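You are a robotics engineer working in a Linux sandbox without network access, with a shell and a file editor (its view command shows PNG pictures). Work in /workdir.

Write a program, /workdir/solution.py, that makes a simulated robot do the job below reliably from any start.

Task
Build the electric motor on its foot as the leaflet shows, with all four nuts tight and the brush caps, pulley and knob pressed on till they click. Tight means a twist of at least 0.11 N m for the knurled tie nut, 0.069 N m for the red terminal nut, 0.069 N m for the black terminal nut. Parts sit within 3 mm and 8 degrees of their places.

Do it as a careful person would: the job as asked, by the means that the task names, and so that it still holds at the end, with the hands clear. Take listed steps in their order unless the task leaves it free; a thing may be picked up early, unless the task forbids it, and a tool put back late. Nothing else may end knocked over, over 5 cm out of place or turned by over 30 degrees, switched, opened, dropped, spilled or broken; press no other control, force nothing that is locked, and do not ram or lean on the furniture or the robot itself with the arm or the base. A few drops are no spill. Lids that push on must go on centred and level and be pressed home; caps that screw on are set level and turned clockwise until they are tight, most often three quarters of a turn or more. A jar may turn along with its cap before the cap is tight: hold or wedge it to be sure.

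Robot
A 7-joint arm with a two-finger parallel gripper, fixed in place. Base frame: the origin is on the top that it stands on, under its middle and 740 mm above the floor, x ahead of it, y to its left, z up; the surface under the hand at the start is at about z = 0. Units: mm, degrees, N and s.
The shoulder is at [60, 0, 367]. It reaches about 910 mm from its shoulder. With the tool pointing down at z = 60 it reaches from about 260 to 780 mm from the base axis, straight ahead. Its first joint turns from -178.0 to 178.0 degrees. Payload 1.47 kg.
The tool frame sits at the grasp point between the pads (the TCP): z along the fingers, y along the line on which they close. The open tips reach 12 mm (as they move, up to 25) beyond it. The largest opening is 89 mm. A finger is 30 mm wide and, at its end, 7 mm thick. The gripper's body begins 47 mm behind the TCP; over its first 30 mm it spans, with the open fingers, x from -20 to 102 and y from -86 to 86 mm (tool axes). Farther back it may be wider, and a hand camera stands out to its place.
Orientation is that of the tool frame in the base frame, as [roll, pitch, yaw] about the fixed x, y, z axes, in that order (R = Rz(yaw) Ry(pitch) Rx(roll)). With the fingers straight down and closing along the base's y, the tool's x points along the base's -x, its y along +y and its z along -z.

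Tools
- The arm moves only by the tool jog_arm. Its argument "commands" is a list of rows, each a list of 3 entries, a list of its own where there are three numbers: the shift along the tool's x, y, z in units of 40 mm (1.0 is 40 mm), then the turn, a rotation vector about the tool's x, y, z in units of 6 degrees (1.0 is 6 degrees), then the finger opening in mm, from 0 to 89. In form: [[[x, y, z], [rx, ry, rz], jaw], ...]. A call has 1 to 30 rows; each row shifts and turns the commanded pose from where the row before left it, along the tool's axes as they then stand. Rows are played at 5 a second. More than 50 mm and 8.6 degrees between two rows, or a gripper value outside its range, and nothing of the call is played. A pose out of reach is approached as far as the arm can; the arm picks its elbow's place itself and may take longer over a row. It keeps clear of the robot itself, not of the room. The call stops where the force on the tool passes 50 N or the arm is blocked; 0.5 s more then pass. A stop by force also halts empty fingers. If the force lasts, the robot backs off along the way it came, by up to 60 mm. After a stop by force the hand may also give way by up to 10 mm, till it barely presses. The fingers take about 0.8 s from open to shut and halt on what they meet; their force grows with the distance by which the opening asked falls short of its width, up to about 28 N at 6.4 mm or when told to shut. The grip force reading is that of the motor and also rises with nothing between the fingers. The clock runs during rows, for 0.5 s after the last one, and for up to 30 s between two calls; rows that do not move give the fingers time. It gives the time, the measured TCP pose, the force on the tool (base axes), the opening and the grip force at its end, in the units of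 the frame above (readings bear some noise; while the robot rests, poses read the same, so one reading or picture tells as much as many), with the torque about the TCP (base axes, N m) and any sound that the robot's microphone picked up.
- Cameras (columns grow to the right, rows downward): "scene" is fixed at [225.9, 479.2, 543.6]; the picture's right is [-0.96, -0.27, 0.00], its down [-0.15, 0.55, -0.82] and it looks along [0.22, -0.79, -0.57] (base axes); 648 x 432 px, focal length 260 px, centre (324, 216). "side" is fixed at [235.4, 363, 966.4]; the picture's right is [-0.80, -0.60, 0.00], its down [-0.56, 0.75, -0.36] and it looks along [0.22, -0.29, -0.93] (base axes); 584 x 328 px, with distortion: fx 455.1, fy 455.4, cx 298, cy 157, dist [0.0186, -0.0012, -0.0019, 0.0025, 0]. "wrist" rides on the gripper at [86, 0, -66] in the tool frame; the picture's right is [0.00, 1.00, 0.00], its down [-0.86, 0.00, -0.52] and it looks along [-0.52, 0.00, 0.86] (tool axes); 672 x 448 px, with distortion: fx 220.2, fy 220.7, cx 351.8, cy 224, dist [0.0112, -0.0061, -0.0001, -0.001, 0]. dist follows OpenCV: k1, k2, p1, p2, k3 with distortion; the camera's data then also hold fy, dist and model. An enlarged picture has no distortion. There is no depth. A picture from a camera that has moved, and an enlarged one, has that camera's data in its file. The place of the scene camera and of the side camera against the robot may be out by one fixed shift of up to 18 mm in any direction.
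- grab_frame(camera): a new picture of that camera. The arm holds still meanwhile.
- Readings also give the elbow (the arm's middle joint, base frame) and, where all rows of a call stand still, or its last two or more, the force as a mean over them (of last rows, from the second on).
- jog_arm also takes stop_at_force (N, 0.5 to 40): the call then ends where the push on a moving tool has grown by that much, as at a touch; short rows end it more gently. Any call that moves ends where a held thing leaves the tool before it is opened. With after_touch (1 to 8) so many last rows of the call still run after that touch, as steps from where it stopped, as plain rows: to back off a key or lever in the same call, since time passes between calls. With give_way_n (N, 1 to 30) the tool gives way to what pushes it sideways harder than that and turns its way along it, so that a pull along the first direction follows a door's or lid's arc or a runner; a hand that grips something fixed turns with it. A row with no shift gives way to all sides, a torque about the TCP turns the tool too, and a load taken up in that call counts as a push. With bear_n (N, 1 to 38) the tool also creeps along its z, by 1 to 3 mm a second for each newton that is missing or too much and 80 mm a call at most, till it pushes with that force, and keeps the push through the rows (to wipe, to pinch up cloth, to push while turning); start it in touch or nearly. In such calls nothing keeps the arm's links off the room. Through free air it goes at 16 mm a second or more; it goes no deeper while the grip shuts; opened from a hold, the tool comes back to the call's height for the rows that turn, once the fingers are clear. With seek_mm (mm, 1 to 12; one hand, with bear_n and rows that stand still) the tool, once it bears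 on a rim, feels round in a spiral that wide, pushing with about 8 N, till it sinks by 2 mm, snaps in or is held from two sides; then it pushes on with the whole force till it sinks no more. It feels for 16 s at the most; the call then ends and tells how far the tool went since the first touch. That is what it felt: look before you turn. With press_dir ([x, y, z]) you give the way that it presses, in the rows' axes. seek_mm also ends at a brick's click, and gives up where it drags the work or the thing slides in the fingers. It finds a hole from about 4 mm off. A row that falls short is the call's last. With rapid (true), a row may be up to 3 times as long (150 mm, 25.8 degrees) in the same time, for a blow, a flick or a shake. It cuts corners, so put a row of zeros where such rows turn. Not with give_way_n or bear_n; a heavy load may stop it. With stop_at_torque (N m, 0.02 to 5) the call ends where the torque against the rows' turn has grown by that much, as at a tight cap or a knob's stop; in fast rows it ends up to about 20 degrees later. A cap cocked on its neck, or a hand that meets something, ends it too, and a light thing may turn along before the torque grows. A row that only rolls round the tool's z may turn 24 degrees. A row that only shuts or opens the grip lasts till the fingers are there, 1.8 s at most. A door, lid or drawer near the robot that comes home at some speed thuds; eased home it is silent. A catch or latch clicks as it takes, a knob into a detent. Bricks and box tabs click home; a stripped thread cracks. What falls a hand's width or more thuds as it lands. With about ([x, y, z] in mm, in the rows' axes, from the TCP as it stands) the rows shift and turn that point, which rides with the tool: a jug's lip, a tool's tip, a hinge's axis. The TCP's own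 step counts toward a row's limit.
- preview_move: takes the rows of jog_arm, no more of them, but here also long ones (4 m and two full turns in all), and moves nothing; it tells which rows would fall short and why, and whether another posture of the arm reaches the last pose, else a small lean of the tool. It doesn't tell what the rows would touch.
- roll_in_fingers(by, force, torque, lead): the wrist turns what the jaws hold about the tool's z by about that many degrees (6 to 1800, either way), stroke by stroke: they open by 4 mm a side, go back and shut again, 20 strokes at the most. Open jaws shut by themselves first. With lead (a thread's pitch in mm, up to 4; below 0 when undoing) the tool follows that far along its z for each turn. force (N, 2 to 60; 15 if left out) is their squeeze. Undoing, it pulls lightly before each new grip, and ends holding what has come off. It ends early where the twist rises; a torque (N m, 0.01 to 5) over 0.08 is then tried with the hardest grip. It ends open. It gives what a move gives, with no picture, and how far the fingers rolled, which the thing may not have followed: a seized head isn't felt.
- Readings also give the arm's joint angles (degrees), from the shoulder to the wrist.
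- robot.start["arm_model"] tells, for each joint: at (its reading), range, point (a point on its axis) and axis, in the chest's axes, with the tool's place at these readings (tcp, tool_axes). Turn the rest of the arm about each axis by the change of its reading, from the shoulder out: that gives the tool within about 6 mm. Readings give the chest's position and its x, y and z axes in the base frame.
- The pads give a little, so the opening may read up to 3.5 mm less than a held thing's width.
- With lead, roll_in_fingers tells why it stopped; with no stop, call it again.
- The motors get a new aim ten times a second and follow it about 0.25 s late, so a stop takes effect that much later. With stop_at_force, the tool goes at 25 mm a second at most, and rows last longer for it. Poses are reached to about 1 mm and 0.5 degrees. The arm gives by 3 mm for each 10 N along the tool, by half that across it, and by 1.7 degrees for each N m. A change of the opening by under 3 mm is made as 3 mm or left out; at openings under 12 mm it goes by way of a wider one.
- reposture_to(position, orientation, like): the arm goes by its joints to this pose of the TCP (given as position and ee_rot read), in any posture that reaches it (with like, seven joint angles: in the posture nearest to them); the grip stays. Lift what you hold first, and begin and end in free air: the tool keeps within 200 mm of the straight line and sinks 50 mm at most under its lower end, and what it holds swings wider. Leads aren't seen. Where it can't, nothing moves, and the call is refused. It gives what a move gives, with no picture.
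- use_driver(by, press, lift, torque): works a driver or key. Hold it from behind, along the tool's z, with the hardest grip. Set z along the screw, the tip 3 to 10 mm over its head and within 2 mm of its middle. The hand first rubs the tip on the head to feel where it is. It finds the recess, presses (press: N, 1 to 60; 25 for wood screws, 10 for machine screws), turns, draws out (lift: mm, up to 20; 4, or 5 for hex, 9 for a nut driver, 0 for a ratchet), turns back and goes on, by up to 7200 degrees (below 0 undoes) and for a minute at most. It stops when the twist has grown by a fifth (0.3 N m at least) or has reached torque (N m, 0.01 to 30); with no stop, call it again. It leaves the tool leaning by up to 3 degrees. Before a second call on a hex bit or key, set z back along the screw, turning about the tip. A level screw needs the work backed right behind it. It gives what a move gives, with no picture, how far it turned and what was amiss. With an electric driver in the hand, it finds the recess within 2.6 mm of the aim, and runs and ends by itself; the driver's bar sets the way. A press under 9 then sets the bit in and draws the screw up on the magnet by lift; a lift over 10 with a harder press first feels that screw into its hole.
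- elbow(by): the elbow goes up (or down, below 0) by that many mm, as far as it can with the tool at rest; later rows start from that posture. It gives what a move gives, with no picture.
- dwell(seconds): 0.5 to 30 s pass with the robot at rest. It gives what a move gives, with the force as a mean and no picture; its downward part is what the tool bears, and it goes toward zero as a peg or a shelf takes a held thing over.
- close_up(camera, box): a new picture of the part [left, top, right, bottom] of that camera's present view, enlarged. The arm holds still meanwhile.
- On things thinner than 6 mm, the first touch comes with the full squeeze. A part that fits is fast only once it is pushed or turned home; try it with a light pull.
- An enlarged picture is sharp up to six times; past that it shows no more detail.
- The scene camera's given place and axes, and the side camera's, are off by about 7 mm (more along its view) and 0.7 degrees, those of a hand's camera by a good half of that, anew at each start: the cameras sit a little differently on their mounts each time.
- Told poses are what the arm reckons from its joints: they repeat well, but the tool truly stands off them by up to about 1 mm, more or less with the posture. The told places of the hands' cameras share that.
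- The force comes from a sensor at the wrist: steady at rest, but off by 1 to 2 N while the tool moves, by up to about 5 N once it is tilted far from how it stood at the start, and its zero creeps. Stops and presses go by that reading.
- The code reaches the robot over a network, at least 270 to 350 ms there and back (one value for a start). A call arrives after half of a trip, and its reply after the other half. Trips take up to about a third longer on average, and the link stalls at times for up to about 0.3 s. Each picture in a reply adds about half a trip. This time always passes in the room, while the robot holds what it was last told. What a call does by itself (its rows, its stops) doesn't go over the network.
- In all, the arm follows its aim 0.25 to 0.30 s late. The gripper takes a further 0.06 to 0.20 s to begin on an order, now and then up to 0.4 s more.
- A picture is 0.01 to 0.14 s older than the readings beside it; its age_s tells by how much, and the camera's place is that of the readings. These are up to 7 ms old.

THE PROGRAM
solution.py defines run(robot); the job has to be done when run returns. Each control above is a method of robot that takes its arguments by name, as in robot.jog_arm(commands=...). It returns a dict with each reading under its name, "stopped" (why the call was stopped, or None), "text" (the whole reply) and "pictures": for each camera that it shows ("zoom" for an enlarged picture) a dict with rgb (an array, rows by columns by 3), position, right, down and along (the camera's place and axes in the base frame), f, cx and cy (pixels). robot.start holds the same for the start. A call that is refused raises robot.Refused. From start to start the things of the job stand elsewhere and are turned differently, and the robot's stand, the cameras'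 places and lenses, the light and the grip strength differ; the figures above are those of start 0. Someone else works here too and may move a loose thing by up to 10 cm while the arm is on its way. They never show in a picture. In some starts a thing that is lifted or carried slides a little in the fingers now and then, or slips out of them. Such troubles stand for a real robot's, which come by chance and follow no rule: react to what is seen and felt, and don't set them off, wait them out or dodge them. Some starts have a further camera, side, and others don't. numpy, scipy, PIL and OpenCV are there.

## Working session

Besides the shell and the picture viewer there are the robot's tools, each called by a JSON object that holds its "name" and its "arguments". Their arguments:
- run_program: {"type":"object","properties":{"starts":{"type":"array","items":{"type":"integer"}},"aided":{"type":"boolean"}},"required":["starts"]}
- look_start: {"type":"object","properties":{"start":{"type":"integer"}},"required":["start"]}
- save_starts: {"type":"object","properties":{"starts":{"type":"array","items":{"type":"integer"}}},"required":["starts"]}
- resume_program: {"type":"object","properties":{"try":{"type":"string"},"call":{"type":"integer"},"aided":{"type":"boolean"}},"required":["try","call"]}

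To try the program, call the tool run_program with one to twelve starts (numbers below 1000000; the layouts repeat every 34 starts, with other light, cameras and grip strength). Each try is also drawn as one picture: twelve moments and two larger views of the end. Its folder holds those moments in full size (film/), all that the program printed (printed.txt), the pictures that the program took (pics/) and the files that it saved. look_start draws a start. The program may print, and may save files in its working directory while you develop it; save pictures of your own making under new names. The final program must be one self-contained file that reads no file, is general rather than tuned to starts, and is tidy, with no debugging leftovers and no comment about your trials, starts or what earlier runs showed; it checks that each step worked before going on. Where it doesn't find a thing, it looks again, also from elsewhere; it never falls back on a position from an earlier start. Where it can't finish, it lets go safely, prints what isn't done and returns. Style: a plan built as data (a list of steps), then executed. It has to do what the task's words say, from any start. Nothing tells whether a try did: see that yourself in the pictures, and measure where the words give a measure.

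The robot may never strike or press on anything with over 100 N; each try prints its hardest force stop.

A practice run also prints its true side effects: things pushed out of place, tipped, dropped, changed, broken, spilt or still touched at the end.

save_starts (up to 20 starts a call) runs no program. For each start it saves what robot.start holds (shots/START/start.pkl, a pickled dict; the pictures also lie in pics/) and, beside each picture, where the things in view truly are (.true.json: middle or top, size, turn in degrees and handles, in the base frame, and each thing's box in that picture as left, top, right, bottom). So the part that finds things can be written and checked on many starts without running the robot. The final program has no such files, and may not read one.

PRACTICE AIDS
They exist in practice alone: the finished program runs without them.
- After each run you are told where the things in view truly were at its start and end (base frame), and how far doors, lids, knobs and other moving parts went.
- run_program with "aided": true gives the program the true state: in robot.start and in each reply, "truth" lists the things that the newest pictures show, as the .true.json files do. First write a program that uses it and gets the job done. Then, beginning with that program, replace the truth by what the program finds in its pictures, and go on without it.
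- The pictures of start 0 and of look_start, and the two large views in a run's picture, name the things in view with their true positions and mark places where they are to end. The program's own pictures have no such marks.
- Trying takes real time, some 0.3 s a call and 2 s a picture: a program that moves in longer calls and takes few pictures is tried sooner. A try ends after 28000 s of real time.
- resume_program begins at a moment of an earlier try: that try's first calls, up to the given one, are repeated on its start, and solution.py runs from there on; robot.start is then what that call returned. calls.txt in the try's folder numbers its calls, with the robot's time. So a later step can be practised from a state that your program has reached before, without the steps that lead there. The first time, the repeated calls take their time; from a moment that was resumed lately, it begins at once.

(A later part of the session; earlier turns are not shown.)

{"name": "run_program", "arguments": {"starts": [184,185,186,187,188,189,190,191]}}

```text
start 184: the program ran to its end; ended at 2435 s after 1020 calls; force stops 0; side effects: none; picture: runs/050_start184/film.png
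truly, at the start (base frame, mm): steel spacer middle [403.0, 373.0, 6.0], turned 171.0 degrees; brass spacer middle [101.0, 403.0, 8.0], turned -40.0 degrees; steel spacer middle [561.0, 192.0, 6.0], turned -175.0 degrees; brass spacer middle [380.0, 157.0, 8.0], turned 79.0 degrees; field core middle [299.0, 325.0, 9.0], turned -155.0 degrees; field coil middle [52.0, 274.0, 22.0], turned 140.0 degrees; motor armature middle [112.0, 465.0, 43.0], turned -139.0 degrees; brush plate middle [675.0, 294.0, 15.0], turned -8.0 degrees; carbon brush middle [340.0, 453.0, 16.0], turned 12.0 degrees; copper switch wheel middle [686.0, 46.0, 6.0], turned 169.0 degrees; knurled tie nut middle [647.0, 408.0, 5.0], turned -179.0 degrees; knurled tie nut middle [558.0, 450.0, 5.0], turned -106.0 degrees; brush cap middle [558.0, 88.0, 8.0], turned 175.0 degrees; brush cap middle [624.0, 196.0, 8.0], turned -159.0 degrees; teal motor pulley middle [436.0, 106.0, 7.0], turned -78.0 degrees; cream switch knob middle [326.0, 110.0, 7.0], turned -54.0 degrees
truly, at the end (base frame, mm): steel spacer middle [408.0, 297.0, 20.0], turned 121.0 degrees; brass spacer middle [492.0, 296.0, 52.0], turned -91.0 degrees; steel spacer middle [492.0, 296.0, 20.0], turned -164.0 degrees; brass spacer middle [408.0, 296.0, 52.0], turned -139.0 degrees; field core middle [450.0, 310.0, 35.0], turned 0.0 degrees; field coil middle [450.0, 338.0, 36.0], turned 180.0 degrees; motor armature middle [450.0, 297.0, 59.0], turned -176.0 degrees; brush plate middle [450.0, 296.0, 65.0], turned 0.0 degrees; copper switch wheel middle [498.0, 245.0, 23.0], turned 139.0 degrees; knurled tie nut middle [492.0, 297.0, 68.0], turned 160.0 degrees; knurled tie nut middle [408.0, 297.0, 68.0], turned -25.0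 degrees; brush cap middle [450.0, 283.0, 74.0], turned -115.0 degrees; brush cap middle [450.0, 310.0, 75.0], turned -89.0 degrees; teal motor pulley middle [450.0, 297.0, 99.0], turned -58.0 degrees; cream switch knob middle [498.0, 245.0, 36.0], turned -55.0 degrees; red terminal nut middle [392.0, 245.0, 25.0], turned -102.0 degrees
The brass spacer: the arm was held up on its way.
The motor is built.

start 185: the program ran to its end; ended at 2462 s after 970 calls; force stops 0; side effects: none; picture: runs/050_start185/film.png
truly, at the start (base frame, mm): steel spacer middle [519.0, 154.0, 6.0], turned -50.0 degrees; brass spacer middle [390.0, 115.0, 8.0], turned 84.0 degrees; steel spacer middle [88.0, 285.0, 6.0], turned -104.0 degrees; brass spacer middle [373.0, 150.0, 8.0], turned 149.0 degrees; field core middle [310.0, 316.0, 9.0], turned -76.0 degrees; field coil middle [227.0, 186.0, 22.0], turned 102.0 degrees; motor armature middle [333.0, 207.0, 43.0], turned -122.0 degrees; brush plate middle [658.0, 382.0, 15.0], turned -9.0 degrees; copper switch wheel middle [475.0, 411.0, 6.0], turned -38.0 degrees; knurled tie nut middle [409.0, 200.0, 5.0], turned -168.0 degrees; knurled tie nut middle [462.0, 193.0, 5.0], turned -117.0 degrees; brush cap middle [499.0, 98.0, 8.0], turned -31.0 degrees; brush cap middle [664.0, 306.0, 8.0], turned -160.0 degrees; teal motor pulley middle [415.0, 404.0, 7.0], turned -151.0 degrees; cream switch knob middle [628.0, 311.0, 7.0], turned -113.0 degrees; red terminal nut middle [572.0, 163.0, 6.0], turned -31.0 degrees
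truly, at the end (base frame, mm): steel spacer middle [458.0, 297.0, 20.0], turned -29.0 degrees; brass spacer middle [542.0, 297.0, 52.0], turned 93.0 degrees; steel spacer middle [543.0, 297.0, 20.0], turned -145.0 degrees; brass spacer middle [458.0, 296.0, 52.0], turned 89.0 degrees; field core middle [500.0, 310.0, 35.0], turned -1.0 degrees; field coil middle [500.0, 338.0, 36.0], turned -180.0 degrees; motor armature middle [500.0, 297.0, 59.0], turned -132.0 degrees; brush plate middle [500.0, 297.0, 65.0], turned 0.0 degrees; copper switch wheel middle [548.0, 244.0, 23.0], turned -109.0 degrees; knurled tie nut middle [542.0, 297.0, 68.0], turned 161.0 degrees; knurled tie nut middle [458.0, 297.0, 68.0], turned 175.0 degrees; brush cap middle [500.0, 284.0, 74.0], turned 24.0 degrees; brush cap middle [500.0, 310.0, 75.0], turned -66.0 degrees; teal motor pulley middle [500.0, 297.0, 99.0], turned -145.0 degrees; cream switch knob middle [548.0, 245.0, 36.0], turned -63.0 degrees; red terminal nut middle [442.0, 245.0, 25.0], turned 30.0 degrees
The brush cap: the arm was held up on its way.
The motor is built.

start 186: the program ran to its end; ended at 2477 s after 1025 calls; force stops 0; side effects: none; picture: runs/050_start186/film.png
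truly, at the start (base frame, mm): steel spacer middle [598.0, 429.0, 6.0], turned 176.0 degrees; brass spacer middle [549.0, 488.0, 8.0], turned 95.0 degrees; steel spacer middle [379.0, 150.0, 6.0], turned 115.0 degrees; brass spacer middle [586.0, 322.0, 8.0], turned -145.0 degrees; field core middle [334.0, 325.0, 9.0], turned -10.0 degrees; field coil middle [519.0, 411.0, 22.0], turned 108.0 degrees; motor armature middle [850.0, 231.0, 43.0], turned -116.0 degrees; brush plate middle [379.0, 7.0, 15.0], turned -106.0 degrees; carbon brush middle [665.0, 213.0, 16.0], turned -138.0 degrees; carbon brush middle [636.0, 187.0, 16.0], turned -138.0 degrees; copper switch wheel middle [513.0, 43.0, 6.0], turned -12.0 degrees; knurled tie nut middle [201.0, 222.0, 5.0], turned -132.0 degrees; knurled tie nut middle [563.0, 271.0, 5.0], turned -45.0 degrees; brush cap middle [230.0, 23.0, 8.0], turned 81.0 degrees; brush cap middle [301.0, 56.0, 8.0], turned -101.0 degrees; teal motor pulley middle [640.0, 120.0, 7.0], turned 142.0 degrees
truly, at the end (base frame, mm): steel spacer middle [464.0, 114.0, 20.0], turned 116.0 degrees; brass spacer middle [463.0, 114.0, 52.0], turned 66.0 degrees; steel spacer middle [523.0, 173.0, 20.0], turned 165.0 degrees; brass spacer middle [523.0, 173.0, 52.0], turned -155.0 degrees; field core middle [502.0, 134.0, 35.0], turned -135.0 degrees; field coil middle [522.0, 114.0, 36.0], turned 45.0 degrees; motor armature middle [493.0, 144.0, 59.0], turned -78.0 degrees; brush plate middle [493.0, 144.0, 65.0], turned -135.0 degrees; copper switch wheel middle [422.0, 147.0, 23.0], turned 48.0 degrees; knurled tie nut middle [463.0, 114.0, 68.0], turned 179.0 degrees; knurled tie nut middle [523.0, 173.0, 68.0], turned -66.0 degrees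; brush cap middle [483.0, 153.0, 75.0], turned 31.0 degrees; brush cap middle [502.0, 134.0, 74.0], turned -146.0 degrees; teal motor pulley middle [493.0, 144.0, 99.0], turned 146.0 degrees; cream switch knob middle [422.0, 146.0, 36.0], turned 168.0 degrees; red terminal nut middle [497.0, 221.0, 25.0], turned 49.0 degrees
The steel spacer: the fingers met something.
The field coil: the arm was held up on its way.
The motor is built.

start 187: the program ran to its end; ended at 2399 s after 963 calls; force stops 0; side effects: none; picture: runs/050_start187/film.png
truly, at the start (base frame, mm): steel spacer middle [539.0, 413.0, 6.0], turned -66.0 degrees; brass spacer middle [642.0, 115.0, 8.0], turned 91.0 degrees; steel spacer middle [490.0, 31.0, 6.0], turned -16.0 degrees; brass spacer middle [666.0, 387.0, 8.0], turned -157.0 degrees; field core middle [631.0, 244.0, 9.0], turned -158.0 degrees; field coil middle [521.0, 279.0, 22.0], turned 132.0 degrees; motor armature middle [796.0, 285.0, 43.0], turned 142.0 degrees; brush plate middle [321.0, 43.0, 15.0], turned -109.0 degrees; carbon brush middle [742.0, 214.0, 16.0], turned -114.0 degrees; carbon brush middle [727.0, 179.0, 16.0], turned -114.0 degrees; copper switch wheel middle [195.0, 32.0, 6.0], turned 66.0 degrees; knurled tie nut middle [393.0, -92.0, 5.0], turned -83.0 degrees; knurled tie nut middle [548.0, 23.0, 5.0], turned -180.0 degrees; brush cap middle [383.0, 355.0, 8.0], turned 109.0 degrees; brush cap middle [467.0, -28.0, 8.0], turned 40.0 degrees; teal motor pulley middle [380.0, -172.0, 7.0], turned 31.0 degrees
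truly, at the end (base frame, mm): steel spacer middle [464.0, 114.0, 20.0], turned -95.0 degrees; brass spacer middle [523.0, 173.0, 52.0], turned 101.0 degrees; steel spacer middle [523.0, 173.0, 20.0], turned 54.0 degrees; brass spacer middle [463.0, 114.0, 52.0], turned -177.0 degrees; field core middle [502.0, 134.0, 35.0], turned -135.0 degrees; field coil middle [522.0, 114.0, 36.0], turned 45.0 degrees; motor armature middle [493.0, 144.0, 59.0], turned 134.0 degrees; brush plate middle [493.0, 144.0, 65.0], turned -135.0 degrees; carbon brush middle [484.0, 153.0, 68.0], turned -136.0 degrees; carbon brush middle [502.0, 134.0, 68.0], turned 131.0 degrees; copper switch wheel middle [422.0, 146.0, 23.0], turned 46.0 degrees; knurled tie nut middle [463.0, 114.0, 68.0], turned -67.0 degrees; knurled tie nut middle [523.0, 173.0, 68.0], turned -175.0 degrees; brush cap middle [484.0, 153.0, 74.0], turned 19.0 degrees; brush cap middle [502.0, 135.0, 74.0], turned 30.0 degrees; teal motor pulley middle [493.0, 144.0, 99.0], turned 71.0 degrees
The field core: it is not where it was.
The motor is built.

start 188: the program ran to its end; ended at 2246 s after 900 calls; force stops 0; side effects: none; picture: runs/050_start188/film.png
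truly, at the start (base frame, mm): steel spacer middle [426.0, 388.0, 6.0], turned -178.0 degrees; brass spacer middle [296.0, 436.0, 8.0], turned 43.0 degrees; steel spacer middle [269.0, 169.0, 6.0], turned 62.0 degrees; brass spacer middle [528.0, 137.0, 8.0], turned 38.0 degrees; field core middle [285.0, 283.0, 9.0], turned 85.0 degrees; field coil middle [372.0, 349.0, 22.0], turned 83.0 degrees; motor armature middle [184.0, 267.0, 43.0], turned 22.0 degrees; brush plate middle [652.0, 391.0, 15.0], turned 16.0 degrees; carbon brush middle [254.0, 378.0, 16.0], turned 2.0 degrees; carbon brush middle [292.0, 380.0, 16.0], turned 2.0 degrees; copper switch wheel middle [645.0, 232.0, 6.0], turned 170.0 degrees; knurled tie nut middle [593.0, 68.0, 5.0], turned 95.0 degrees; knurled tie nut middle [484.0, 135.0, 5.0], turned -103.0 degrees; brush cap middle [774.0, 243.0, 8.0], turned -120.0 degrees; brush cap middle [531.0, 92.0, 8.0], turned -117.0 degrees; teal motor pulley middle [701.0, 189.0, 7.0], turned 20.0 degrees
truly, at the end (base frame, mm): steel spacer middle [458.0, 297.0, 20.0], turned 141.0 degrees; brass spacer middle [542.0, 296.0, 52.0], turned -17.0 degrees; steel spacer middle [542.0, 297.0, 20.0], turned 52.0 degrees; brass spacer middle [458.0, 297.0, 52.0], turned -12.0 degrees; field core middle [500.0, 310.0, 35.0], turned 0.0 degrees; field coil middle [500.0, 338.0, 36.0], turned 180.0 degrees; motor armature middle [500.0, 297.0, 59.0], turned -18.0 degrees; brush plate middle [500.0, 297.0, 65.0], turned 180.0 degrees; copper switch wheel middle [548.0, 245.0, 23.0], turned 120.0 degrees; knurled tie nut middle [542.0, 297.0, 68.0], turned 95.0 degrees; knurled tie nut middle [458.0, 297.0, 68.0], turned -100.0 degrees; brush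 cap middle [500.0, 284.0, 74.0], turned -51.0 degrees; brush cap middle [500.0, 310.0, 74.0], turned -47.0 degrees; teal motor pulley middle [500.0, 297.0, 99.0], turned 29.0 degrees; cream switch knob middle [548.0, 245.0, 36.0], turned 83.0 degrees; red terminal nut middle [442.0, 245.0, 25.0], turned -84.0 degrees
The motor is built.

start 189: the program ran to its end; ended at 2265 s after 938 calls; force stops 0; side effects: none; picture: runs/050_start189/film.png
truly, at the start (base frame, mm): steel spacer middle [347.0, 408.0, 6.0], turned -141.0 degrees; brass spacer middle [347.0, 171.0, 8.0], turned 115.0 degrees; steel spacer middle [484.0, 216.0, 6.0], turned 59.0 degrees; brass spacer middle [241.0, 352.0, 8.0], turned 150.0 degrees; field core middle [99.0, 274.0, 9.0], turned 101.0 degrees; field coil middle [277.0, 215.0, 22.0], turned -137.0 degrees; motor armature middle [404.0, 317.0, 43.0], turned -103.0 degrees; brush plate middle [614.0, 428.0, 15.0], turned 6.0 degrees; carbon brush middle [308.0, 282.0, 16.0], turned 34.0 degrees; carbon brush middle [339.0, 303.0, 16.0], turned 34.0 degrees; copper switch wheel middle [660.0, 262.0, 6.0], turned -22.0 degrees; knurled tie nut middle [572.0, 175.0, 5.0], turned 116.0 degrees; knurled tie nut middle [599.0, 236.0, 5.0], turned 115.0 degrees; brush cap middle [506.0, 392.0, 8.0], turned 47.0 degrees; brush cap middle [719.0, 435.0, 8.0], turned -89.0 degrees; teal motor pulley middle [729.0, 328.0, 7.0], turned 40.0 degrees
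truly, at the end (base frame, mm): steel spacer middle [542.0, 296.0, 20.0], turned -161.0 degrees; brass spacer middle [458.0, 297.0, 52.0], turned 125.0 degrees; steel spacer middle [458.0, 296.0, 20.0], turned -1.0 degrees; brass spacer middle [542.0, 297.0, 52.0], turned 159.0 degrees; field core middle [500.0, 310.0, 35.0], turned 0.0 degrees; field coil middle [501.0, 338.0, 36.0], turned 180.0 degrees; motor armature middle [500.0, 297.0, 59.0], turned -114.0 degrees; brush plate middle [501.0, 297.0, 65.0], turned 0.0 degrees; copper switch wheel middle [548.0, 245.0, 23.0], turned -71.0 degrees; knurled tie nut middle [542.0, 297.0, 68.0], turned 119.0 degrees; knurled tie nut middle [458.0, 297.0, 68.0], turned 133.0 degrees; brush cap middle [501.0, 310.0, 74.0], turned 57.0 degrees; brush cap middle [501.0, 284.0, 74.0], turned -41.0 degrees; teal motor pulley middle [500.0, 297.0, 99.0], turned 38.0 degrees; cream switch knob middle [548.0, 245.0, 36.0], turned -26.0 degrees; red terminal nut middle [442.0, 245.0, 25.0], turned -151.0 degrees
The tie nut: it is not where it was.
The motor is built.

start 190: the program ran to its end; ended at 2691 s after 1087 calls; force stops 0; side effects: none; picture: runs/050_start190/film.png
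truly, at the start (base frame, mm): steel spacer middle [3.0, 475.0, 6.0], turned 75.0 degrees; brass spacer middle [200.0, 167.0, 8.0], turned -76.0 degrees; steel spacer middle [314.0, 223.0, 6.0], turned -33.0 degrees; brass spacer middle [454.0, 171.0, 8.0], turned 57.0 degrees; field core middle [224.0, 307.0, 9.0], turned -160.0 degrees; field coil middle [60.0, 253.0, 22.0], turned -100.0 degrees; motor armature middle [340.0, 419.0, 18.0], turned -2.0 degrees; brush plate middle [544.0, 228.0, 15.0], turned 37.0 degrees; copper switch wheel middle [314.0, 423.0, 6.0], turned 86.0 degrees; knurled tie nut middle [429.0, 76.0, 5.0], turned 160.0 degrees; knurled tie nut middle [538.0, 50.0, 5.0], turned -166.0 degrees; brush cap middle [650.0, 377.0, 8.0], turned 35.0 degrees; brush cap middle [651.0, 435.0, 8.0], turned -26.0 degrees; teal motor pulley middle [323.0, 160.0, 7.0], turned -171.0 degrees; cream switch knob middle [245.0, 163.0, 7.0], turned 34.0 degrees; red terminal nut middle [416.0, 161.0, 6.0], turned -94.0 degrees
truly, at the end (base frame, mm): steel spacer middle [443.0, 297.0, 20.0], turned 15.0 degrees; brass spacer middle [442.0, 297.0, 52.0], turned -67.0 degrees; steel spacer middle [358.0, 297.0, 20.0], turned -3.0 degrees; brass spacer middle [359.0, 297.0, 52.0], turned 57.0 degrees; field core middle [400.0, 310.0, 35.0], turned 0.0 degrees; field coil middle [400.0, 338.0, 36.0], turned 0.0 degrees; motor armature middle [400.0, 297.0, 59.0], turned 8.0 degrees; brush plate middle [400.0, 296.0, 65.0], turned 180.0 degrees; copper switch wheel middle [448.0, 245.0, 23.0], turned 116.0 degrees; knurled tie nut middle [358.0, 297.0, 68.0], turned -179.0 degrees; knurled tie nut middle [442.0, 297.0, 68.0], turned -150.0 degrees;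 brush cap middle [400.0, 310.0, 75.0], turned 85.0 degrees; brush cap middle [400.0, 283.0, 75.0], turned 23.0 degrees; teal motor pulley middle [400.0, 297.0, 99.0], turned -161.0 degrees; cream switch knob middle [448.0, 245.0, 36.0], turned 73.0 degrees; red terminal nut middle [342.0, 245.0, 25.0], turned -49.0 degrees
The field coil: the arm was held up on its way.
The tie nut: the arm was held up on its way.
The motor is built.

start 191: the program ran to its end; ended at 2396 s after 932 calls; force stops 0; side effects: none; picture: runs/050_start191/film.png
truly, at the start (base frame, mm): steel spacer middle [567.0, 83.0, 6.0], turned -136.0 degrees; brass spacer middle [431.0, 179.0, 8.0], turned 149.0 degrees; steel spacer middle [304.0, 274.0, 6.0], turned -93.0 degrees; brass spacer middle [546.0, 419.0, 8.0], turned -78.0 degrees; field core middle [322.0, 174.0, 9.0], turned -98.0 degrees; field coil middle [284.0, 355.0, 22.0], turned -91.0 degrees; motor armature middle [344.0, 52.0, 43.0], turned 8.0 degrees; brush plate middle [669.0, 287.0, 15.0], turned 22.0 degrees; carbon brush middle [263.0, 433.0, 16.0], turned -18.0 degrees; carbon brush middle [299.0, 422.0, 16.0], turned -18.0 degrees; copper switch wheel middle [498.0, 440.0, 6.0], turned 169.0 degrees; knurled tie nut middle [617.0, 438.0, 5.0], turned -173.0 degrees; knurled tie nut middle [688.0, 376.0, 5.0], turned 170.0 degrees; brush cap middle [423.0, 217.0, 8.0], turned 146.0 degrees; brush cap middle [513.0, 211.0, 8.0], turned 30.0 degrees; teal motor pulley middle [496.0, 157.0, 7.0], turned -32.0 degrees
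truly, at the end (base frame, mm): steel spacer middle [492.0, 297.0, 20.0], turned -116.0 degrees; brass spacer middle [408.0, 297.0, 52.0], turned 109.0 degrees; steel spacer middle [409.0, 297.0, 20.0], turned -103.0 degrees; brass spacer middle [492.0, 297.0, 52.0], turned -89.0 degrees; field core middle [450.0, 310.0, 35.0], turned 0.0 degrees; field coil middle [450.0, 338.0, 36.0], turned 0.0 degrees; motor armature middle [450.0, 297.0, 59.0], turned 38.0 degrees; brush plate middle [450.0, 296.0, 65.0], turned 0.0 degrees; copper switch wheel middle [498.0, 245.0, 23.0], turned 98.0 degrees; knurled tie nut middle [408.0, 297.0, 68.0], turned 168.0 degrees; knurled tie nut middle [492.0, 297.0, 68.0], turned 150.0 degrees; brush cap middle [450.0, 309.0, 74.0], turned 146.0 degrees; brush cap middle [450.0, 283.0, 74.0], turned 11.0 degrees; teal motor pulley middle [450.0, 297.0, 99.0], turned -12.0 degrees; cream switch knob middle [498.0, 245.0, 36.0], turned 62.0 degrees; red terminal nut middle [392.0, 245.0, 25.0], turned 97.0 degrees
The motor is built.
```

View /workdir/runs/050_start190/film.png

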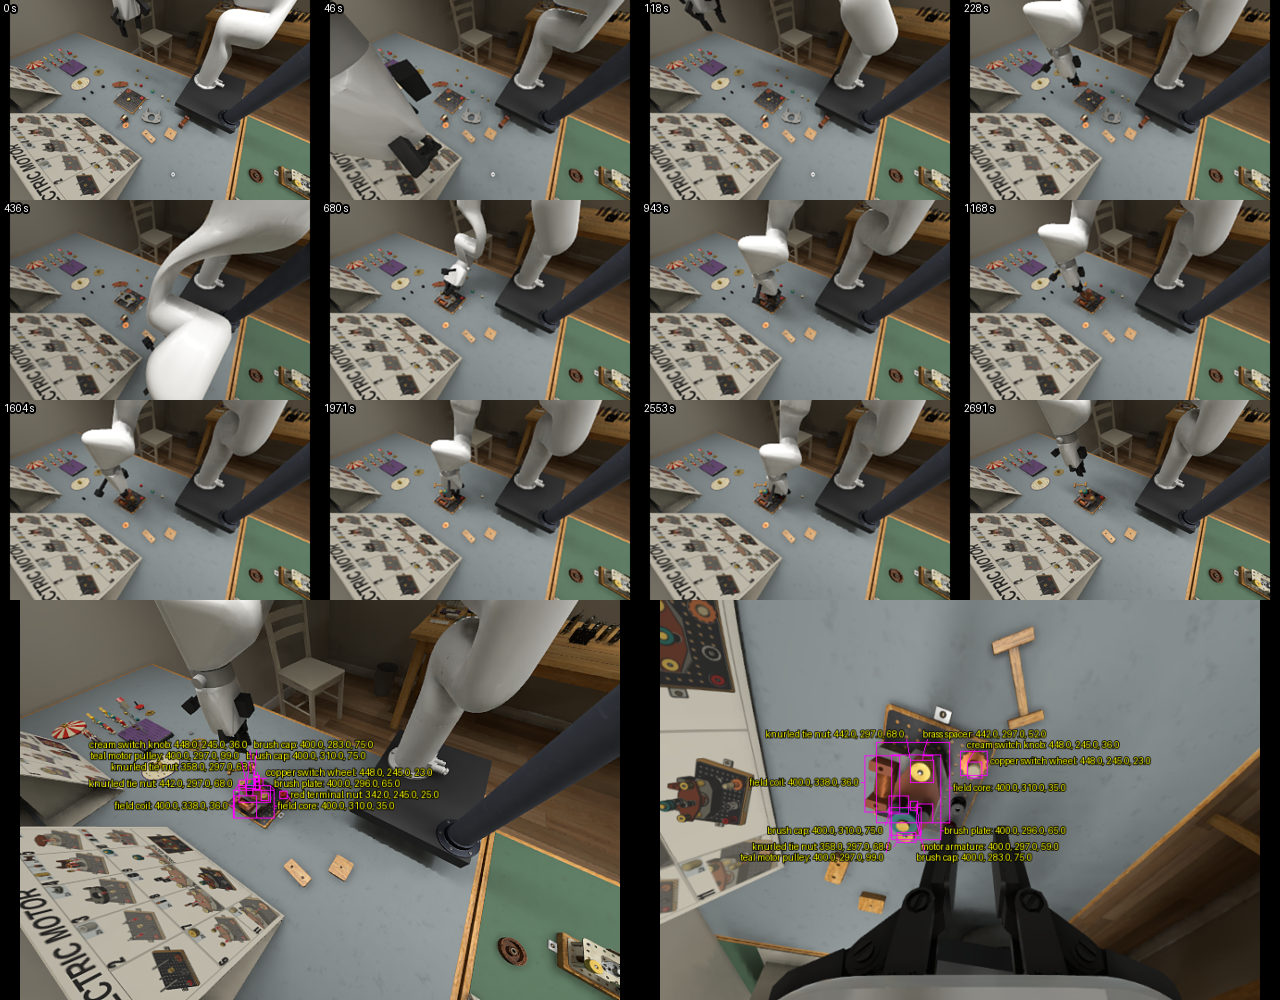

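```bash
cd /workdir && ls runs/050_start190 runs/050_start190/film && cat runs/050_start190/printed.txt && tail -5 runs/050_start190/calls.txt | cut -c1-250
```

```text
runs/050_start190:
calls.txt
film
film.png
pics
printed.txt
solution.py

runs/050_start190/film:
00_0s.png
01_46s.png
02_118s.png
03_228s.png
04_436s.png
05_680s.png
06_943s.png
07_1168s.png
08_1604s.png
09_1971s.png
10_2553s.png
11_2691s.png
The field coil: the arm was held up on its way.
The tie nut: the arm was held up on its way.
The motor is built.
1083 2683.9 s jog_arm
1084 2685.7 s jog_arm
1085 2686.1 s close_up
1086 2687.9 s jog_arm
1087 2691.0 s jog_arm
```

```bash
cd /workdir && sed -n 1,520p solution.py
```

```text
"""Builds the electric motor on its foot, step by step as the leaflet shows."""

from collections import namedtuple
from functools import lru_cache
from itertools import islice

import cv2
import numpy as np
from scipy import ndimage
from scipy.optimize import least_squares
from scipy.spatial.transform import Rotation


# ---------------------------------------------------------------- geometry

UP = np.array([0.0, 0.0, 1.0])


def vec(*parts):
    return np.hstack(parts).astype(float)


def unit(v):
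    return v / np.maximum(np.linalg.norm(v, axis=-1, keepdims=True), 1e-12)


def wrap(angle, period=360.0):
    return (angle + period / 2) % period - period / 2


def bearing(v):
    return float(np.degrees(np.arctan2(v[1], v[0])))


def turn(degrees):
    """The rotation matrix of a rotation vector given in degrees."""
    return cv2.Rodrigues(np.radians(np.asarray(degrees, float)))[0]


def turn_of(matrix):
    return np.degrees(Rotation.from_matrix(matrix).as_rotvec())


def spin(yaw):
    return turn([0, 0, yaw])


def pointing_down(yaw):
    """Tool axes with the fingers straight down and the camera's side at this bearing."""
    return spin(yaw) @ np.diag([1.0, -1.0, -1.0])


class Pose:
    """A place and three axes; calling it carries points out of its frame."""

    def __init__(self, p=(0, 0, 0), R=None):
        self.p = np.array(p, float)
        self.R = np.eye(3) if R is None else np.array(R, float)

    def __call__(self, points):
        return np.asarray(points, float) @ self.R.T + self.p

    def __mul__(self, other):
        return Pose(self(other.p), self.R @ other.R)

    def inside(self, points):
        return (np.asarray(points, float) - self.p) @ self.R

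    def inverse(self):
        return Pose(-self.p @ self.R, self.R.T)

    def shifted(self, shift):
        return Pose(self.p + shift, self.R)

    def raised(self, height):
        return self.shifted(height * UP)

    def at_height(self, z):
        return Pose(vec(self.p[:2], z), self.R)

    def towards(self, other, share):
        return Pose(self.p + share * (other.p - self.p), self.R @ turn(share * turn_of(self.R.T @ other.R)))

    def apart(self, other):
        return np.linalg.norm(other.p - self.p), np.linalg.norm(turn_of(self.R.T @ other.R))

    @property
    def yaw(self):
        return bearing(self.R[:, 0])

    @property
    def lean(self):
        return float(np.degrees(np.arccos(np.clip(self.R[2, 2], -1, 1))))


def flat(x, y, z=0.0, yaw=0.0):
    return Pose([x, y, z], spin(yaw))


def ring(radius, count):
    angle = (np.arange(count) + 0.5) * 2 * np.pi / count
    return radius * np.stack([np.cos(angle), np.sin(angle)], 1)


def directions(count):
    """Unit vectors spread evenly over all directions."""
    z, angle = 1 - (2 * np.arange(count) + 1) / count, np.arange(count) * np.pi * (3 - np.sqrt(5))
    return with_z(np.sqrt(1 - z * z)[:, None] * np.stack([np.cos(angle), np.sin(angle)], 1), z)


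def lattice(*axes):
    return np.stack(np.meshgrid(*axes, indexing='ij'), -1)


def spread(low, high, step):
    return np.linspace(low, high, int(np.ceil((high - low) / step)) + 1)


def with_z(xy, z):
    xy = np.asarray(xy, float)
    return np.concatenate([xy, np.broadcast_to(np.asarray(z, float), xy.shape[:-1])[..., None]], -1)


class Solid:
    """An upright prism, round (a radius) or a polygon (anticlockwise), with round holes (x, y, radius).

    marks tells which edges a picture shows well: t top rim, b bottom rim, f rim of the face seen, s sides, h holes.
    """

    def __init__(self, outline, low, high, at=(0, 0), holes=(), marks='tbsh'):
        self.round = np.isscalar(outline)
        self.corners = (ring(outline, 24) if self.round else np.array(outline, float)) + at
        self.middle = self.corners.mean(0)
        self.radius = np.linalg.norm(self.corners - self.middle, axis=1).max()
        self.low, self.high, self.holes, self.marks = low, high, holes, marks

    def beyond(self, xy):
        """How far these points lie outside the outline (below 0 inside)."""
        if self.round:
            return np.linalg.norm(xy - self.middle, axis=-1) - self.radius
        side = np.roll(self.corners, -1, 0) - self.corners
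        rel = xy[..., None, :] - self.corners
        along = np.clip((rel * side).sum(-1) / (side * side).sum(-1), 0, 1)
        distance = np.linalg.norm(rel - along[..., None] * side, axis=-1).min(-1)
        straddles = (rel[..., 1] >= 0) != (rel[..., 1] >= side[:, 1])
        left = (rel[..., 0] * side[:, 1] - rel[..., 1] * side[:, 0]) * np.sign(side[:, 1]) < 0
        return np.where((straddles & left).sum(-1) % 2 == 1, -distance, distance)

    def distance(self, points):
        out = self.beyond(points[..., :2])
        over = np.maximum(points[..., 2] - self.high, self.low - points[..., 2])
        return np.hypot(np.maximum(out, 0), np.maximum(over, 0)) + np.minimum(np.maximum(out, over), 0)

    def depth(self, points):
        """How deep these points lie in its material."""
        bores = [np.linalg.norm(points[..., :2] - (x, y), axis=-1) - radius for x, y, radius in self.holes]
        return np.min([-self.distance(points), *bores], 0)

    def hides(self, points, eye, slack=-0.15):
        """Whether the solid, grown by slack, stands between these points and the eye."""
        ray = eye - points
        rise = np.where(np.abs(ray[:, 2]) < 1e-6, 1e-6, ray[:, 2])
        ends = (np.array([[self.low - slack], [self.high + slack]]) - points[:, 2]) / rise
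        first, last = np.clip(ends.min(0), 0, 1), np.clip(ends.max(0), 0, 1)
        across, offset = ray[:, :2], points[:, :2] - self.middle
        nearest = np.clip(-(offset * across).sum(1) / ((across * across).sum(1) + 1e-9), first, last)
        hit = (last > first) & (np.linalg.norm(offset + nearest[:, None] * across, axis=1) < self.radius + slack)
        if not self.round and hit.any():
            share = first[hit, None] + (last - first)[hit, None] * np.linspace(0, 1, 9)
            hit[hit] = self.beyond(points[hit, None, :2] + share[..., None] * across[hit, None]).min(1) < slack
        return hit

    def rim(self, step):
        """Points along the outline and the way that it runs there."""
        if self.round:
            return circle_rim(self.middle, self.radius, step)
        points, ways = [], []
        for a, b in zip(self.corners, np.roll(self.corners, -1, 0)):
            count = max(1, int(np.linalg.norm(b - a) / step))
            points.append(a + (b - a) * ((np.arange(count) + 0.5) / count)[:, None])
            ways.append(np.tile(unit(b - a), (count, 1)))
        return np.vstack(points), np.vstack(ways)

    def skin(self, step):
        """Points all over its outside."""
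        low, high = self.corners.min(0), self.corners.max(0)
        face = lattice(*[spread(a, b, step) for a, b in zip(low, high)]).reshape(-1, 2)
        face = face[self.beyond(face) < 0.01]
        rim = self.rim(step)[0]
        return np.vstack([with_z(face, self.low), with_z(face, self.high)]
                         + [with_z(rim, z) for z in spread(self.low, self.high, step)])

    def edges(self, eye, step):
        """Lists of (points, directions) on the edges that face the eye."""
        found = []
        xy, way = self.rim(step)
        facing = ((eye[:2] - xy) * way[:, ::-1] * [1, -1]).sum(1) > 0
        for mark, z, open_side in (('t', self.high, eye[2] > self.high), ('b', self.low, eye[2] < self.low)):
            if mark in self.marks or open_side and 'f' in self.marks:
                keep = facing | open_side
                found.append((with_z(xy[keep], z), with_z(way[keep], 0)))
        if 'h' in self.marks and not self.low <= eye[2] <= self.high:
            for x, y, radius in self.holes:
                xy, way = circle_rim(np.array([x, y]), radius, step * 0.6)
                found.append((with_z(xy, self.high if eye[2] > self.high else self.low), with_z(way, 0)))
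        reach = np.linalg.norm(eye[:2] - self.middle)
        if 's' in self.marks and self.round and reach > 2 * self.radius:
            to_eye, sine = unit(eye[:2] - self.middle), self.radius / reach
            count = max(1, int((self.high - self.low) * reach / np.linalg.norm(eye - vec(self.middle, 0)) / step))
            z = self.low + (self.high - self.low) * (np.arange(count) + 0.5) / count
            for side in (-1, 1):
                out = sine * to_eye + side * np.sqrt(1 - sine ** 2) * to_eye[::-1] * [-1, 1]
                found.append((with_z(np.tile(self.middle + self.radius * out, (count, 1)), z), np.tile(UP, (count, 1))))
        return found


def circle_rim(centre, radius, step):
    out = ring(1.0, max(10, int(2 * np.pi * radius / step)))
    return centre + radius * out, out[:, ::-1] * [-1, 1]


def slab(length, width, corner=0.0):
    x, y = length / 2, width / 2
    if not corner:
        return [(x, -y), (x, y), (-x, y), (-x, -y)]
    return mirrored([(x - corner, -y), (x, corner - y), (x, y - corner), (x - corner, y)])


def mirrored(half):
    return list(half) + [(-x, y) for x, y in reversed(half)]


def hidden(points, eye, screens, slack=-0.15):
    """Which points the (pose, solids) pairs hide from the eye."""
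    out = np.zeros(len(points), bool)
    for pose, solids in screens:
        local, local_eye = pose.inside(points), pose.inside(eye)
        for solid in solids:
            out |= solid.hides(local, local_eye, slack)
    return out


# ---------------------------------------------------------------- the kit

PLATE_TOP = 14.0
ROD, PIN, HOLDER, FRONT = 42.0, (24.0, 41.0), 13.0, -52.0
RED_POST, BLACK_POST, SWITCH_POST = (-58.0, FRONT), (-14.0, FRONT), (48.0, FRONT)
BRUSH_HOLES = (-19, 19)


def post(radius, low, tip, flat_radius, at=(0, 0)):
    """A pin with a pointed end."""
    return [Solid(radius, low, tip - 2.2, at, marks='s'), Solid(flat_radius, tip - 2.2, tip, at, marks='t')]


FOOT = [Solid(slab(152, 132, 3), 0, 13, (0, -6.3), marks=''),
        Solid(slab(146, 126, 3), 13, PLATE_TOP, (0, -6.3), marks=''),
        Solid(slab(190, 18), 0, 5, marks=''),
        Solid(9, PLATE_TOP, 24, holes=[(0, 0, 2.2)]),
        Solid(11, PLATE_TOP, 19, RED_POST), Solid(11, PLATE_TOP, 19, BLACK_POST),
        Solid(17, PLATE_TOP, 17, SWITCH_POST),
        *post(2.5, 19, 26, 1.4, RED_POST), *post(2.5, 19, 26, 1.4, BLACK_POST), *post(2, 17, 38, 0.9, SWITCH_POST),
        *post(2.5, PLATE_TOP, 75, 1.4, (-ROD, 0)), *post(2.5, PLATE_TOP, 75, 1.4, (ROD, 0)),
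        *post(2, PLATE_TOP, 34, 0.9, (-PIN[0], PIN[1])), *post(2, PLATE_TOP, 34, 0.9, PIN)]
FOOT_HOLES = np.array([(12.7 * i, 12.7 * j - 6.0, PLATE_TOP - 0.5) for i in range(-5, 6) for j in range(-4, 5)
                       if (j > -3 or 0 <= i <= 2) and not (j in (0, 1) and abs(i) in (0, 3))])

TERMINAL_NUT = [Solid(9.3, 0, 1.5, holes=[(0, 0, 2.7), (0, 0, 4.5)], marks='bh'),
                Solid(9.3, 1.5, 12, holes=[(0, 0, 2.85)], marks='tsh')]
SHAPES = {
    'steel spacer': [Solid(6.9, 0, 11.9, holes=[(0, 0, 3)])],
    'brass spacer': [Solid(6.9, 0, 15.9, holes=[(0, 0, 3)])],
    'field core': [Solid(mirrored([(30, -27), (52, -14), (52, 14), (41, 20.5), (41, 50), (38, 53), (30.5, 53),
                                   (30.5, 27)]), 0, 18, holes=[(-ROD, 0, 2.8), (ROD, 0, 2.8), (0, 0, 19.5)])],
    'field coil': [Solid(slab(11, 24, 1.5), 0, 43, (x, 0), [(x, 0, 2.4)]) for x in (-24, 24)]
    + [Solid(slab(37, 17), 13, 29, marks='')],
    'armature': [Solid(17, 33, 39.6, marks='ts'), Solid(18, 12, 29, marks='bs'), Solid(2, 0, 12, marks=''),
                 *post(2, 39.6, 86, 0.9)],
    'brush plate': [Solid(mirrored([(16, -24), (53, -9), (53, 9), (16, 24)]), 0, 2.9, marks='tfh',
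                          holes=[(-ROD, 0, 2.9), (ROD, 0, 2.9), (0, 0, 2.4), (0, -HOLDER, 3.3), (0, HOLDER, 3.3)])]
    + [Solid(4.8, 2.9, 11, (0, y), [(0, y, 3.3)], marks='th') for y in (-HOLDER, HOLDER)],
    'tie nut': [Solid(9.6, 0.8, 10, holes=[(0, 0, 2.8)]), Solid(8.3, 0, 0.8, holes=[(0, 0, 2.8)], marks='bh')],
    'carbon brush': [Solid(3, 0, 16), Solid(3, 16, 24, marks='ts')],
    'brush cap': [Solid(7, 0, 1, holes=[(0, 0, 5.2)], marks='bh'), Solid(7, 1, 16.5, marks='ts')],
    'pulley': [Solid(13, 0, 2, holes=[(0, 0, 2.4)], marks='bh'), Solid(13, 2, 9.3, marks='t'), Solid(6, 9.3, 12.8)],
    'red nut': TERMINAL_NUT,
    'black nut': TERMINAL_NUT,
    'switch wheel': [Solid(15.5, 0, 0.5, holes=[(0, 0, 2.4)], marks='bh'), Solid(15.5, 0.5, 2.5, marks='t'),
                     Solid(6.8, 2.5, 12, holes=[(0, 0, 2.4)])],
    'switch knob': [Solid(8, 0, 11.5, holes=[(0, 0, 2.4)]), Solid(6.5, 11.5, 13, marks='t')],
    'brush block': [Solid(slab(72, 28, 3), 0, 12, holes=[(x, 0, 3.4) for x in BRUSH_HOLES], marks='tb')],
    'spare block': [Solid(slab(48, 48, 3), 0, 13, holes=[(0, 0, 2.2)])],
}

PLATE_REST = [Solid(slab(64, 10), 0, 4)] + [Solid(slab(10, 40), 0, 9, (x, 0)) for x in (-37, 37)]
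ALIKE_ENDS = ('steel spacer', 'brass spacer', 'field core', 'field coil')

# Lightness, red against green and yellow against blue of each kind (of a brush's copper end), as against the bench.
PAINTS = {
    'steel spacer': (-0.2, 0.02, 0.01), 'brass spacer': (-0.3, 0.15, 0.38), 'field core': (-0.15, 0.05, 0.04),
    'field coil': (-0.6, 0.39, 0.18), 'armature': (-0.35, 0.18, 0.11), 'brush plate': (-0.25, 0.37, 0.17),
    'tie nut': (-0.1, 0.13, 0.42), 'carbon brush': (-0.4, 0.35, 0.28), 'brush cap': (-0.65, 0.02, 0.01),
    'pulley': (-0.2, -0.27, 0.02), 'red nut': (-0.45, 0.67, 0.03), 'black nut': (-0.65, 0.02, 0.01),
    'switch wheel': (0, 0.43, 0.4), 'switch knob': (0, 0.08, 0.15), 'brush block': (0, 0.3, 0.35),
    'spare block': (0, 0.3, 0.35),
}

# How things may rest, as (tilt, height of what they rest on): the usual way first, then on a side or upside down.
RESTS = {kind: [((0, 0), 0), ((0, 90), 0), ((0, 180), 0)] for kind in SHAPES}
RESTS.update({
    'field core': [((0, 0), 0), ((0, 180), 0)],
    'field coil': [((0, 0), 0), ((90, 0), 0), ((180, 0), 0)],
    'armature': [((0, 0), 0), ((0, 35), 0), ((0, 90), 0)],
    'brush plate': [((0, 0), 9), ((0, 0), 0), ((0, 180), 0)],
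    'carbon brush': [((0, 90), 0), ((0, 0), 0)],
    'switch wheel': [((0, 0), 0), ((0, 137), 0), ((0, 180), 0)],
    'brush block': [((0, 0), 0)], 'spare block': [((0, 0), 0)],
})


# How a part is gripped: across this width, the finger tips this high over its underside (a leaning hand's lower
# corner no lower than floor), closing along this bearing of its own frame (None for round parts). The pads can
# touch it between the two heights of span, at this x of the part. A spare grip only serves to move it into the open.
Grip = namedtuple('Grip', 'width tips floor closing span x', defaults=(0,))
GRIPS = {
    'steel spacer': Grip(13.8, 2, 1.6, None, (0, 12)),
    'brass spacer': Grip(13.8, 3, 1.6, None, (0, 16)),
    'field core': Grip(54, 3, 1.6, 90, (0, 18)),
    'field coil': Grip(59, 32.5, 32, 0, (26, 43)),
    'armature': Grip(4, 52, 44, None, (48, 82)),
    'brush plate': Grip(48, -3, -7.4, 90, (0, 3)),
    'tie nut': Grip(19.2, 2, 1.6, None, (1, 10)),
    'carbon brush': Grip(6, 14, 13, None, (4, 24)),
    'brush cap': Grip(14, 4, 2, None, (0, 16)),
    'pulley': Grip(26, 1.6, 1.6, None, (0, 9)),
    'red nut': Grip(19.4, 2.5, 1.6, None, (0, 12)),
    'black nut': Grip(19.4, 2.5, 1.6, None, (0, 12)),
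    'switch wheel': Grip(13.6, 4.2, 4, None, (3, 12)),
    'switch knob': Grip(16, 2.5, 1.6, None, (0, 11.5)),
}
SPARE_GRIPS = {'field coil': [Grip(24, 22, 12, 90, (5, 43), x) for x in (-24, 24)],
               'switch wheel': [Grip(33.5, 1.6, 1.6, None, (0, 2.5))]}
# The tilts at which flat parts are let go to turn them up, as they can't lie on a side; from 66 they tip upright.
SLANTS = {'switch wheel': (0, 66, 137), 'brush plate': (0, 66, 180)}

# ---------------------------------------------------------------- the plan

# A step sets a part at a place of the foot. Its underside meets the pin or hole at the height entry, is let go at
# rest and ends at seat: by itself, screwed down to a torque (N m), or pressed till it clicks.
Step = namedtuple('Step', 'part at entry rest seat torque click', defaults=(0, False))
PLAN = [
    Step('steel spacer', (-ROD, 0), 75, 14, 14),
    Step('steel spacer', (ROD, 0), 75, 14, 14),
    Step('field core', (0, 0), 75, 26, 26),
    Step('brass spacer', (-ROD, 0), 75, 44, 44),
    Step('brass spacer', (ROD, 0), 75, 44, 44),
    Step('field coil', (0, PIN[1]), 34, 14, 14),
    Step('armature', (0, 0), 34, 16, 16),
    Step('brush plate', (0, 0), 102, 60, 60),
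    Step('tie nut', (-ROD, 0), 75, 68, 63, torque=0.15),
    Step('tie nut', (ROD, 0), 75, 68, 63, torque=0.15),
    Step('carbon brush', (0, HOLDER), 71, 60, 55.6),
    Step('carbon brush', (0, -HOLDER), 71, 60, 55.6),
    Step('brush cap', (0, HOLDER), 79.6, 67.2, 66, click=True),
    Step('brush cap', (0, -HOLDER), 79.6, 67.2, 66, click=True),
    Step('pulley', (0, 0), 102, 93.5, 92.3, click=True),
    Step('black nut', BLACK_POST, 26, 24, 19, torque=0.11),
    Step('red nut', RED_POST, 26, 24, 19, torque=0.11),
    Step('switch wheel', SWITCH_POST, 38, 17, 17),
    Step('switch knob', SWITCH_POST, 38, 30.4, 29.3, click=True),
]


# ---------------------------------------------------------------- pictures

class View:
    """A picture with its camera. The mount corrects the camera's told place."""

    def __init__(self, picture, mount=None, screens=()):
        self.rgb = np.ascontiguousarray(picture['rgb'])
        u, _, vt = np.linalg.svd(np.stack([picture['right'], picture['down'], picture['along']], 1))
        self.told = Pose(picture['position'], u @ vt)
        self.camera = self.told * (mount or Pose())
        self.focal = np.array([picture['f'], picture.get('fy', picture['f'])], float)
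        self.centre = np.array([picture['cx'], picture['cy']], float) - 0.5
        self.dist = picture.get('dist')
        self.size = np.array(self.rgb.shape[1::-1])
        self.screens = list(screens)

    @property
    def eye(self):
        return self.camera.p

    def project(self, points, camera=None):
        local = (camera or self.camera).inside(points)
        xy = local[..., :2] / np.maximum(local[..., 2:], 1e-3)
        if self.dist is not None:
            k1, k2, p1, p2, k3 = self.dist
            x, y = xy[..., 0], xy[..., 1]
            r = np.minimum(x * x + y * y, 4.0)
            xy = xy * (1 + r * (k1 + r * (k2 + r * k3)))[..., None] + (r < 4.0)[..., None] * np.stack(
                [2 * p1 * x * y + p2 * (r + 2 * x * x), p1 * (r + 2 * y * y) + 2 * p2 * x * y], -1)
        return np.clip(xy * self.focal + self.centre, -1e4, 1e4)

    def on_level(self, pixels, z):
        """Where the rays of these pixels meet the level z."""
        xy = (np.asarray(pixels, float) - self.centre) / self.focal
        ray = with_z(xy, 1) @ self.camera.R.T
        return self.eye + ray * ((z - self.eye[2]) / ray[..., 2])[..., None]

    def holds(self, pixels, margin=2):
        return ((pixels >= margin) & (pixels <= self.size - 1 - margin)).all(-1)

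    def scale(self, point):
        """Pixels to the millimetre at this point."""
        return self.focal[0] / max(self.camera.inside(point)[2], 1.0)

    @lru_cache(maxsize=8)
    def tone(self, blur):
        """The picture, smoothed, on a scale on which light and shade keep a contrast's size."""
        return np.log(cv2.GaussianBlur(self.rgb.astype(np.float32), (0, 0), blur) + 24)

    def sample(self, pixels, image=None):
        image = self.rgb if image is None else image
        grid = pixels.reshape(-1, pixels.shape[-2], 2).astype(np.float32)
        rows = [cv2.remap(image, grid[i:i + 30000], None, cv2.INTER_LINEAR, borderMode=cv2.BORDER_REPLICATE)
                for i in range(0, len(grid), 30000)]
        return np.concatenate(rows).reshape(pixels.shape[:-1] + image.shape[2:])

    def edges(self, solids, pose, step, screens=()):
        """Points (in the thing's frame) on its edges in plain sight, and the edges' normals in the picture."""
        eye = pose.inside(self.eye)
        found = [edge for solid in solids for edge in solid.edges(eye, step)]
        points, ways = np.vstack([edge[0] for edge in found]), np.vstack([edge[1] for edge in found])
        pixels = self.project(pose(points))
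        keep = self.holds(pixels, 4) & ~hidden(points, eye, [(Pose(), solids)])
        keep &= ~hidden(pose(points), self.eye, self.screens + list(screens), 0.4)
        along = unit(self.project(pose(points + 0.1 * ways)) - pixels)
        return points[keep], along[keep, ::-1] * [-1, 1]

    def contrast(self, pixels, normals, offsets, blur):
        """The colour step across each edge at these offsets along its normal, smoothed along the edge."""
        along = normals[:, ::-1] * [1, -1]
        line = pixels[:, None] + normals[:, None] * offsets[None, :, None]
        image, step = self.tone(blur), 0
        for slide in (-1.2 * blur, 1.2 * blur):
            centre = line + slide * along[:, None]
            step = step + (self.sample(centre + blur * normals[:, None], image)
                           - self.sample(centre - blur * normals[:, None], image))
        return np.linalg.norm(step, axis=-1) / 2

    def find_edges(self, pixels, normals, reach):
        """For each expected edge, the offset in pixels of the likeliest true one, and its contrast."""
        blur = 1.0 if reach < 9 else 2.0
        offsets = np.arange(-np.ceil(reach) - 1, np.ceil(reach) + 1.1, 0.5 * blur)
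        step = self.contrast(pixels, normals, offsets, blur)
        before, here, after = step[:, :-2], step[:, 1:-1], step[:, 2:]
        merit = ((here >= before) & (here > after)) * np.sqrt(here) * np.exp(-0.7 * (offsets[1:-1] / reach) ** 2)
        rows, best = np.arange(len(pixels)), merit.argmax(1)
        before, here, after = before[rows, best], here[rows, best], after[rows, best]
        between = 0.5 * (before - after) / np.minimum(before + after - 2 * here, -1e-6)
        return offsets[best + 1] + np.clip(between, -1, 1) * 0.5 * blur, here * (merit.max(1) > 0)


Fit = namedtuple('Fit', 'pose support seen')
FAINT = 0.035


def sharpness(view, solids, pose, screens=()):
    """For points on a thing's edges, how sharply they are seen (0 to 1) and how much they tell of its height."""
    points, normals = view.edges(solids, pose, sum(2 * solid.radius for solid in solids) / 130, screens)
    if not len(points):
        return np.zeros((2, 0))
    pixels = view.project(pose(points))
    steps = view.contrast(pixels, normals, np.array([-1, -0.25, 0, 0.25, 1]) * view.scale(pose.p), 1.0)
    ridge = np.maximum(steps[:, 1:4].max(1) - steps[:, [0, 4]].mean(1), 0)
    upward = unit(view.project(pose(points) + UP) - pixels)
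    return np.stack([ridge / (ridge + 2 * FAINT), (upward * normals).sum(1) ** 2])


def edge_field(tone):
    """An image's sharp edges as complex numbers: their strength and twice their normal's direction."""
    edge = ((cv2.Sobel(tone, -1, 0, 1) + 1j * cv2.Sobel(tone, -1, 1, 0)) ** 2).sum(-1) / 64 + 1e-9
    steep = np.sqrt(np.abs(edge))
    ridge = np.maximum(steep - 0.8 * cv2.GaussianBlur(steep, (0, 0), 2.5) - 0.004, 0)
    return np.complex64(edge / np.abs(edge) * ridge / (ridge + FAINT))


def smoothed(field, blur):
    return cv2.GaussianBlur(field[..., None].view(np.float32), (0, 0), blur).view(np.complex64)[..., 0]


def nudged(pose, change):
    return Pose(pose.p + change[:3], turn(change[3:]) @ pose.R)


def steps_from(reach):
    """Ever smaller distances within which to look for an edge."""
    return [size for size in (4, 2.5, 1.5, 1, 0.6, 0.4) if size <= reach]


def fit_edges(views, solids, pose, freedom, reaches, screens=()):
    """Moves a thing till its edges lie on the pictures' edges.

    freedom gives, for shifts along and turns about the base's axes, how far each may plausibly go (0: fixed).
    The support is the share of its edges that the pictures bear out.
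    """
    freedom = np.array(freedom, float)
    free = np.flatnonzero(freedom)
    change, support, seen = np.zeros(6), 0.0, 0
    step = max(0.8, sum(np.ptp(solid.corners, axis=0).max() for solid in solids) / 110)
    for reach in reaches:
        now, rows, gaps, strengths = nudged(pose, change), [], [], []
        for view in views:
            points, normals = view.edges(solids, now, step, screens)
            if len(points):
                pixels, scale = view.project(now(points)), view.scale(now.p)
                offsets, strength = view.find_edges(pixels, normals, max(reach * scale, 1.5))
                slopes = [((view.project(nudged(pose, change + 0.01 * np.eye(6)[i])(points)) - pixels)
                           * normals).sum(1) / 0.01 for i in free]
```

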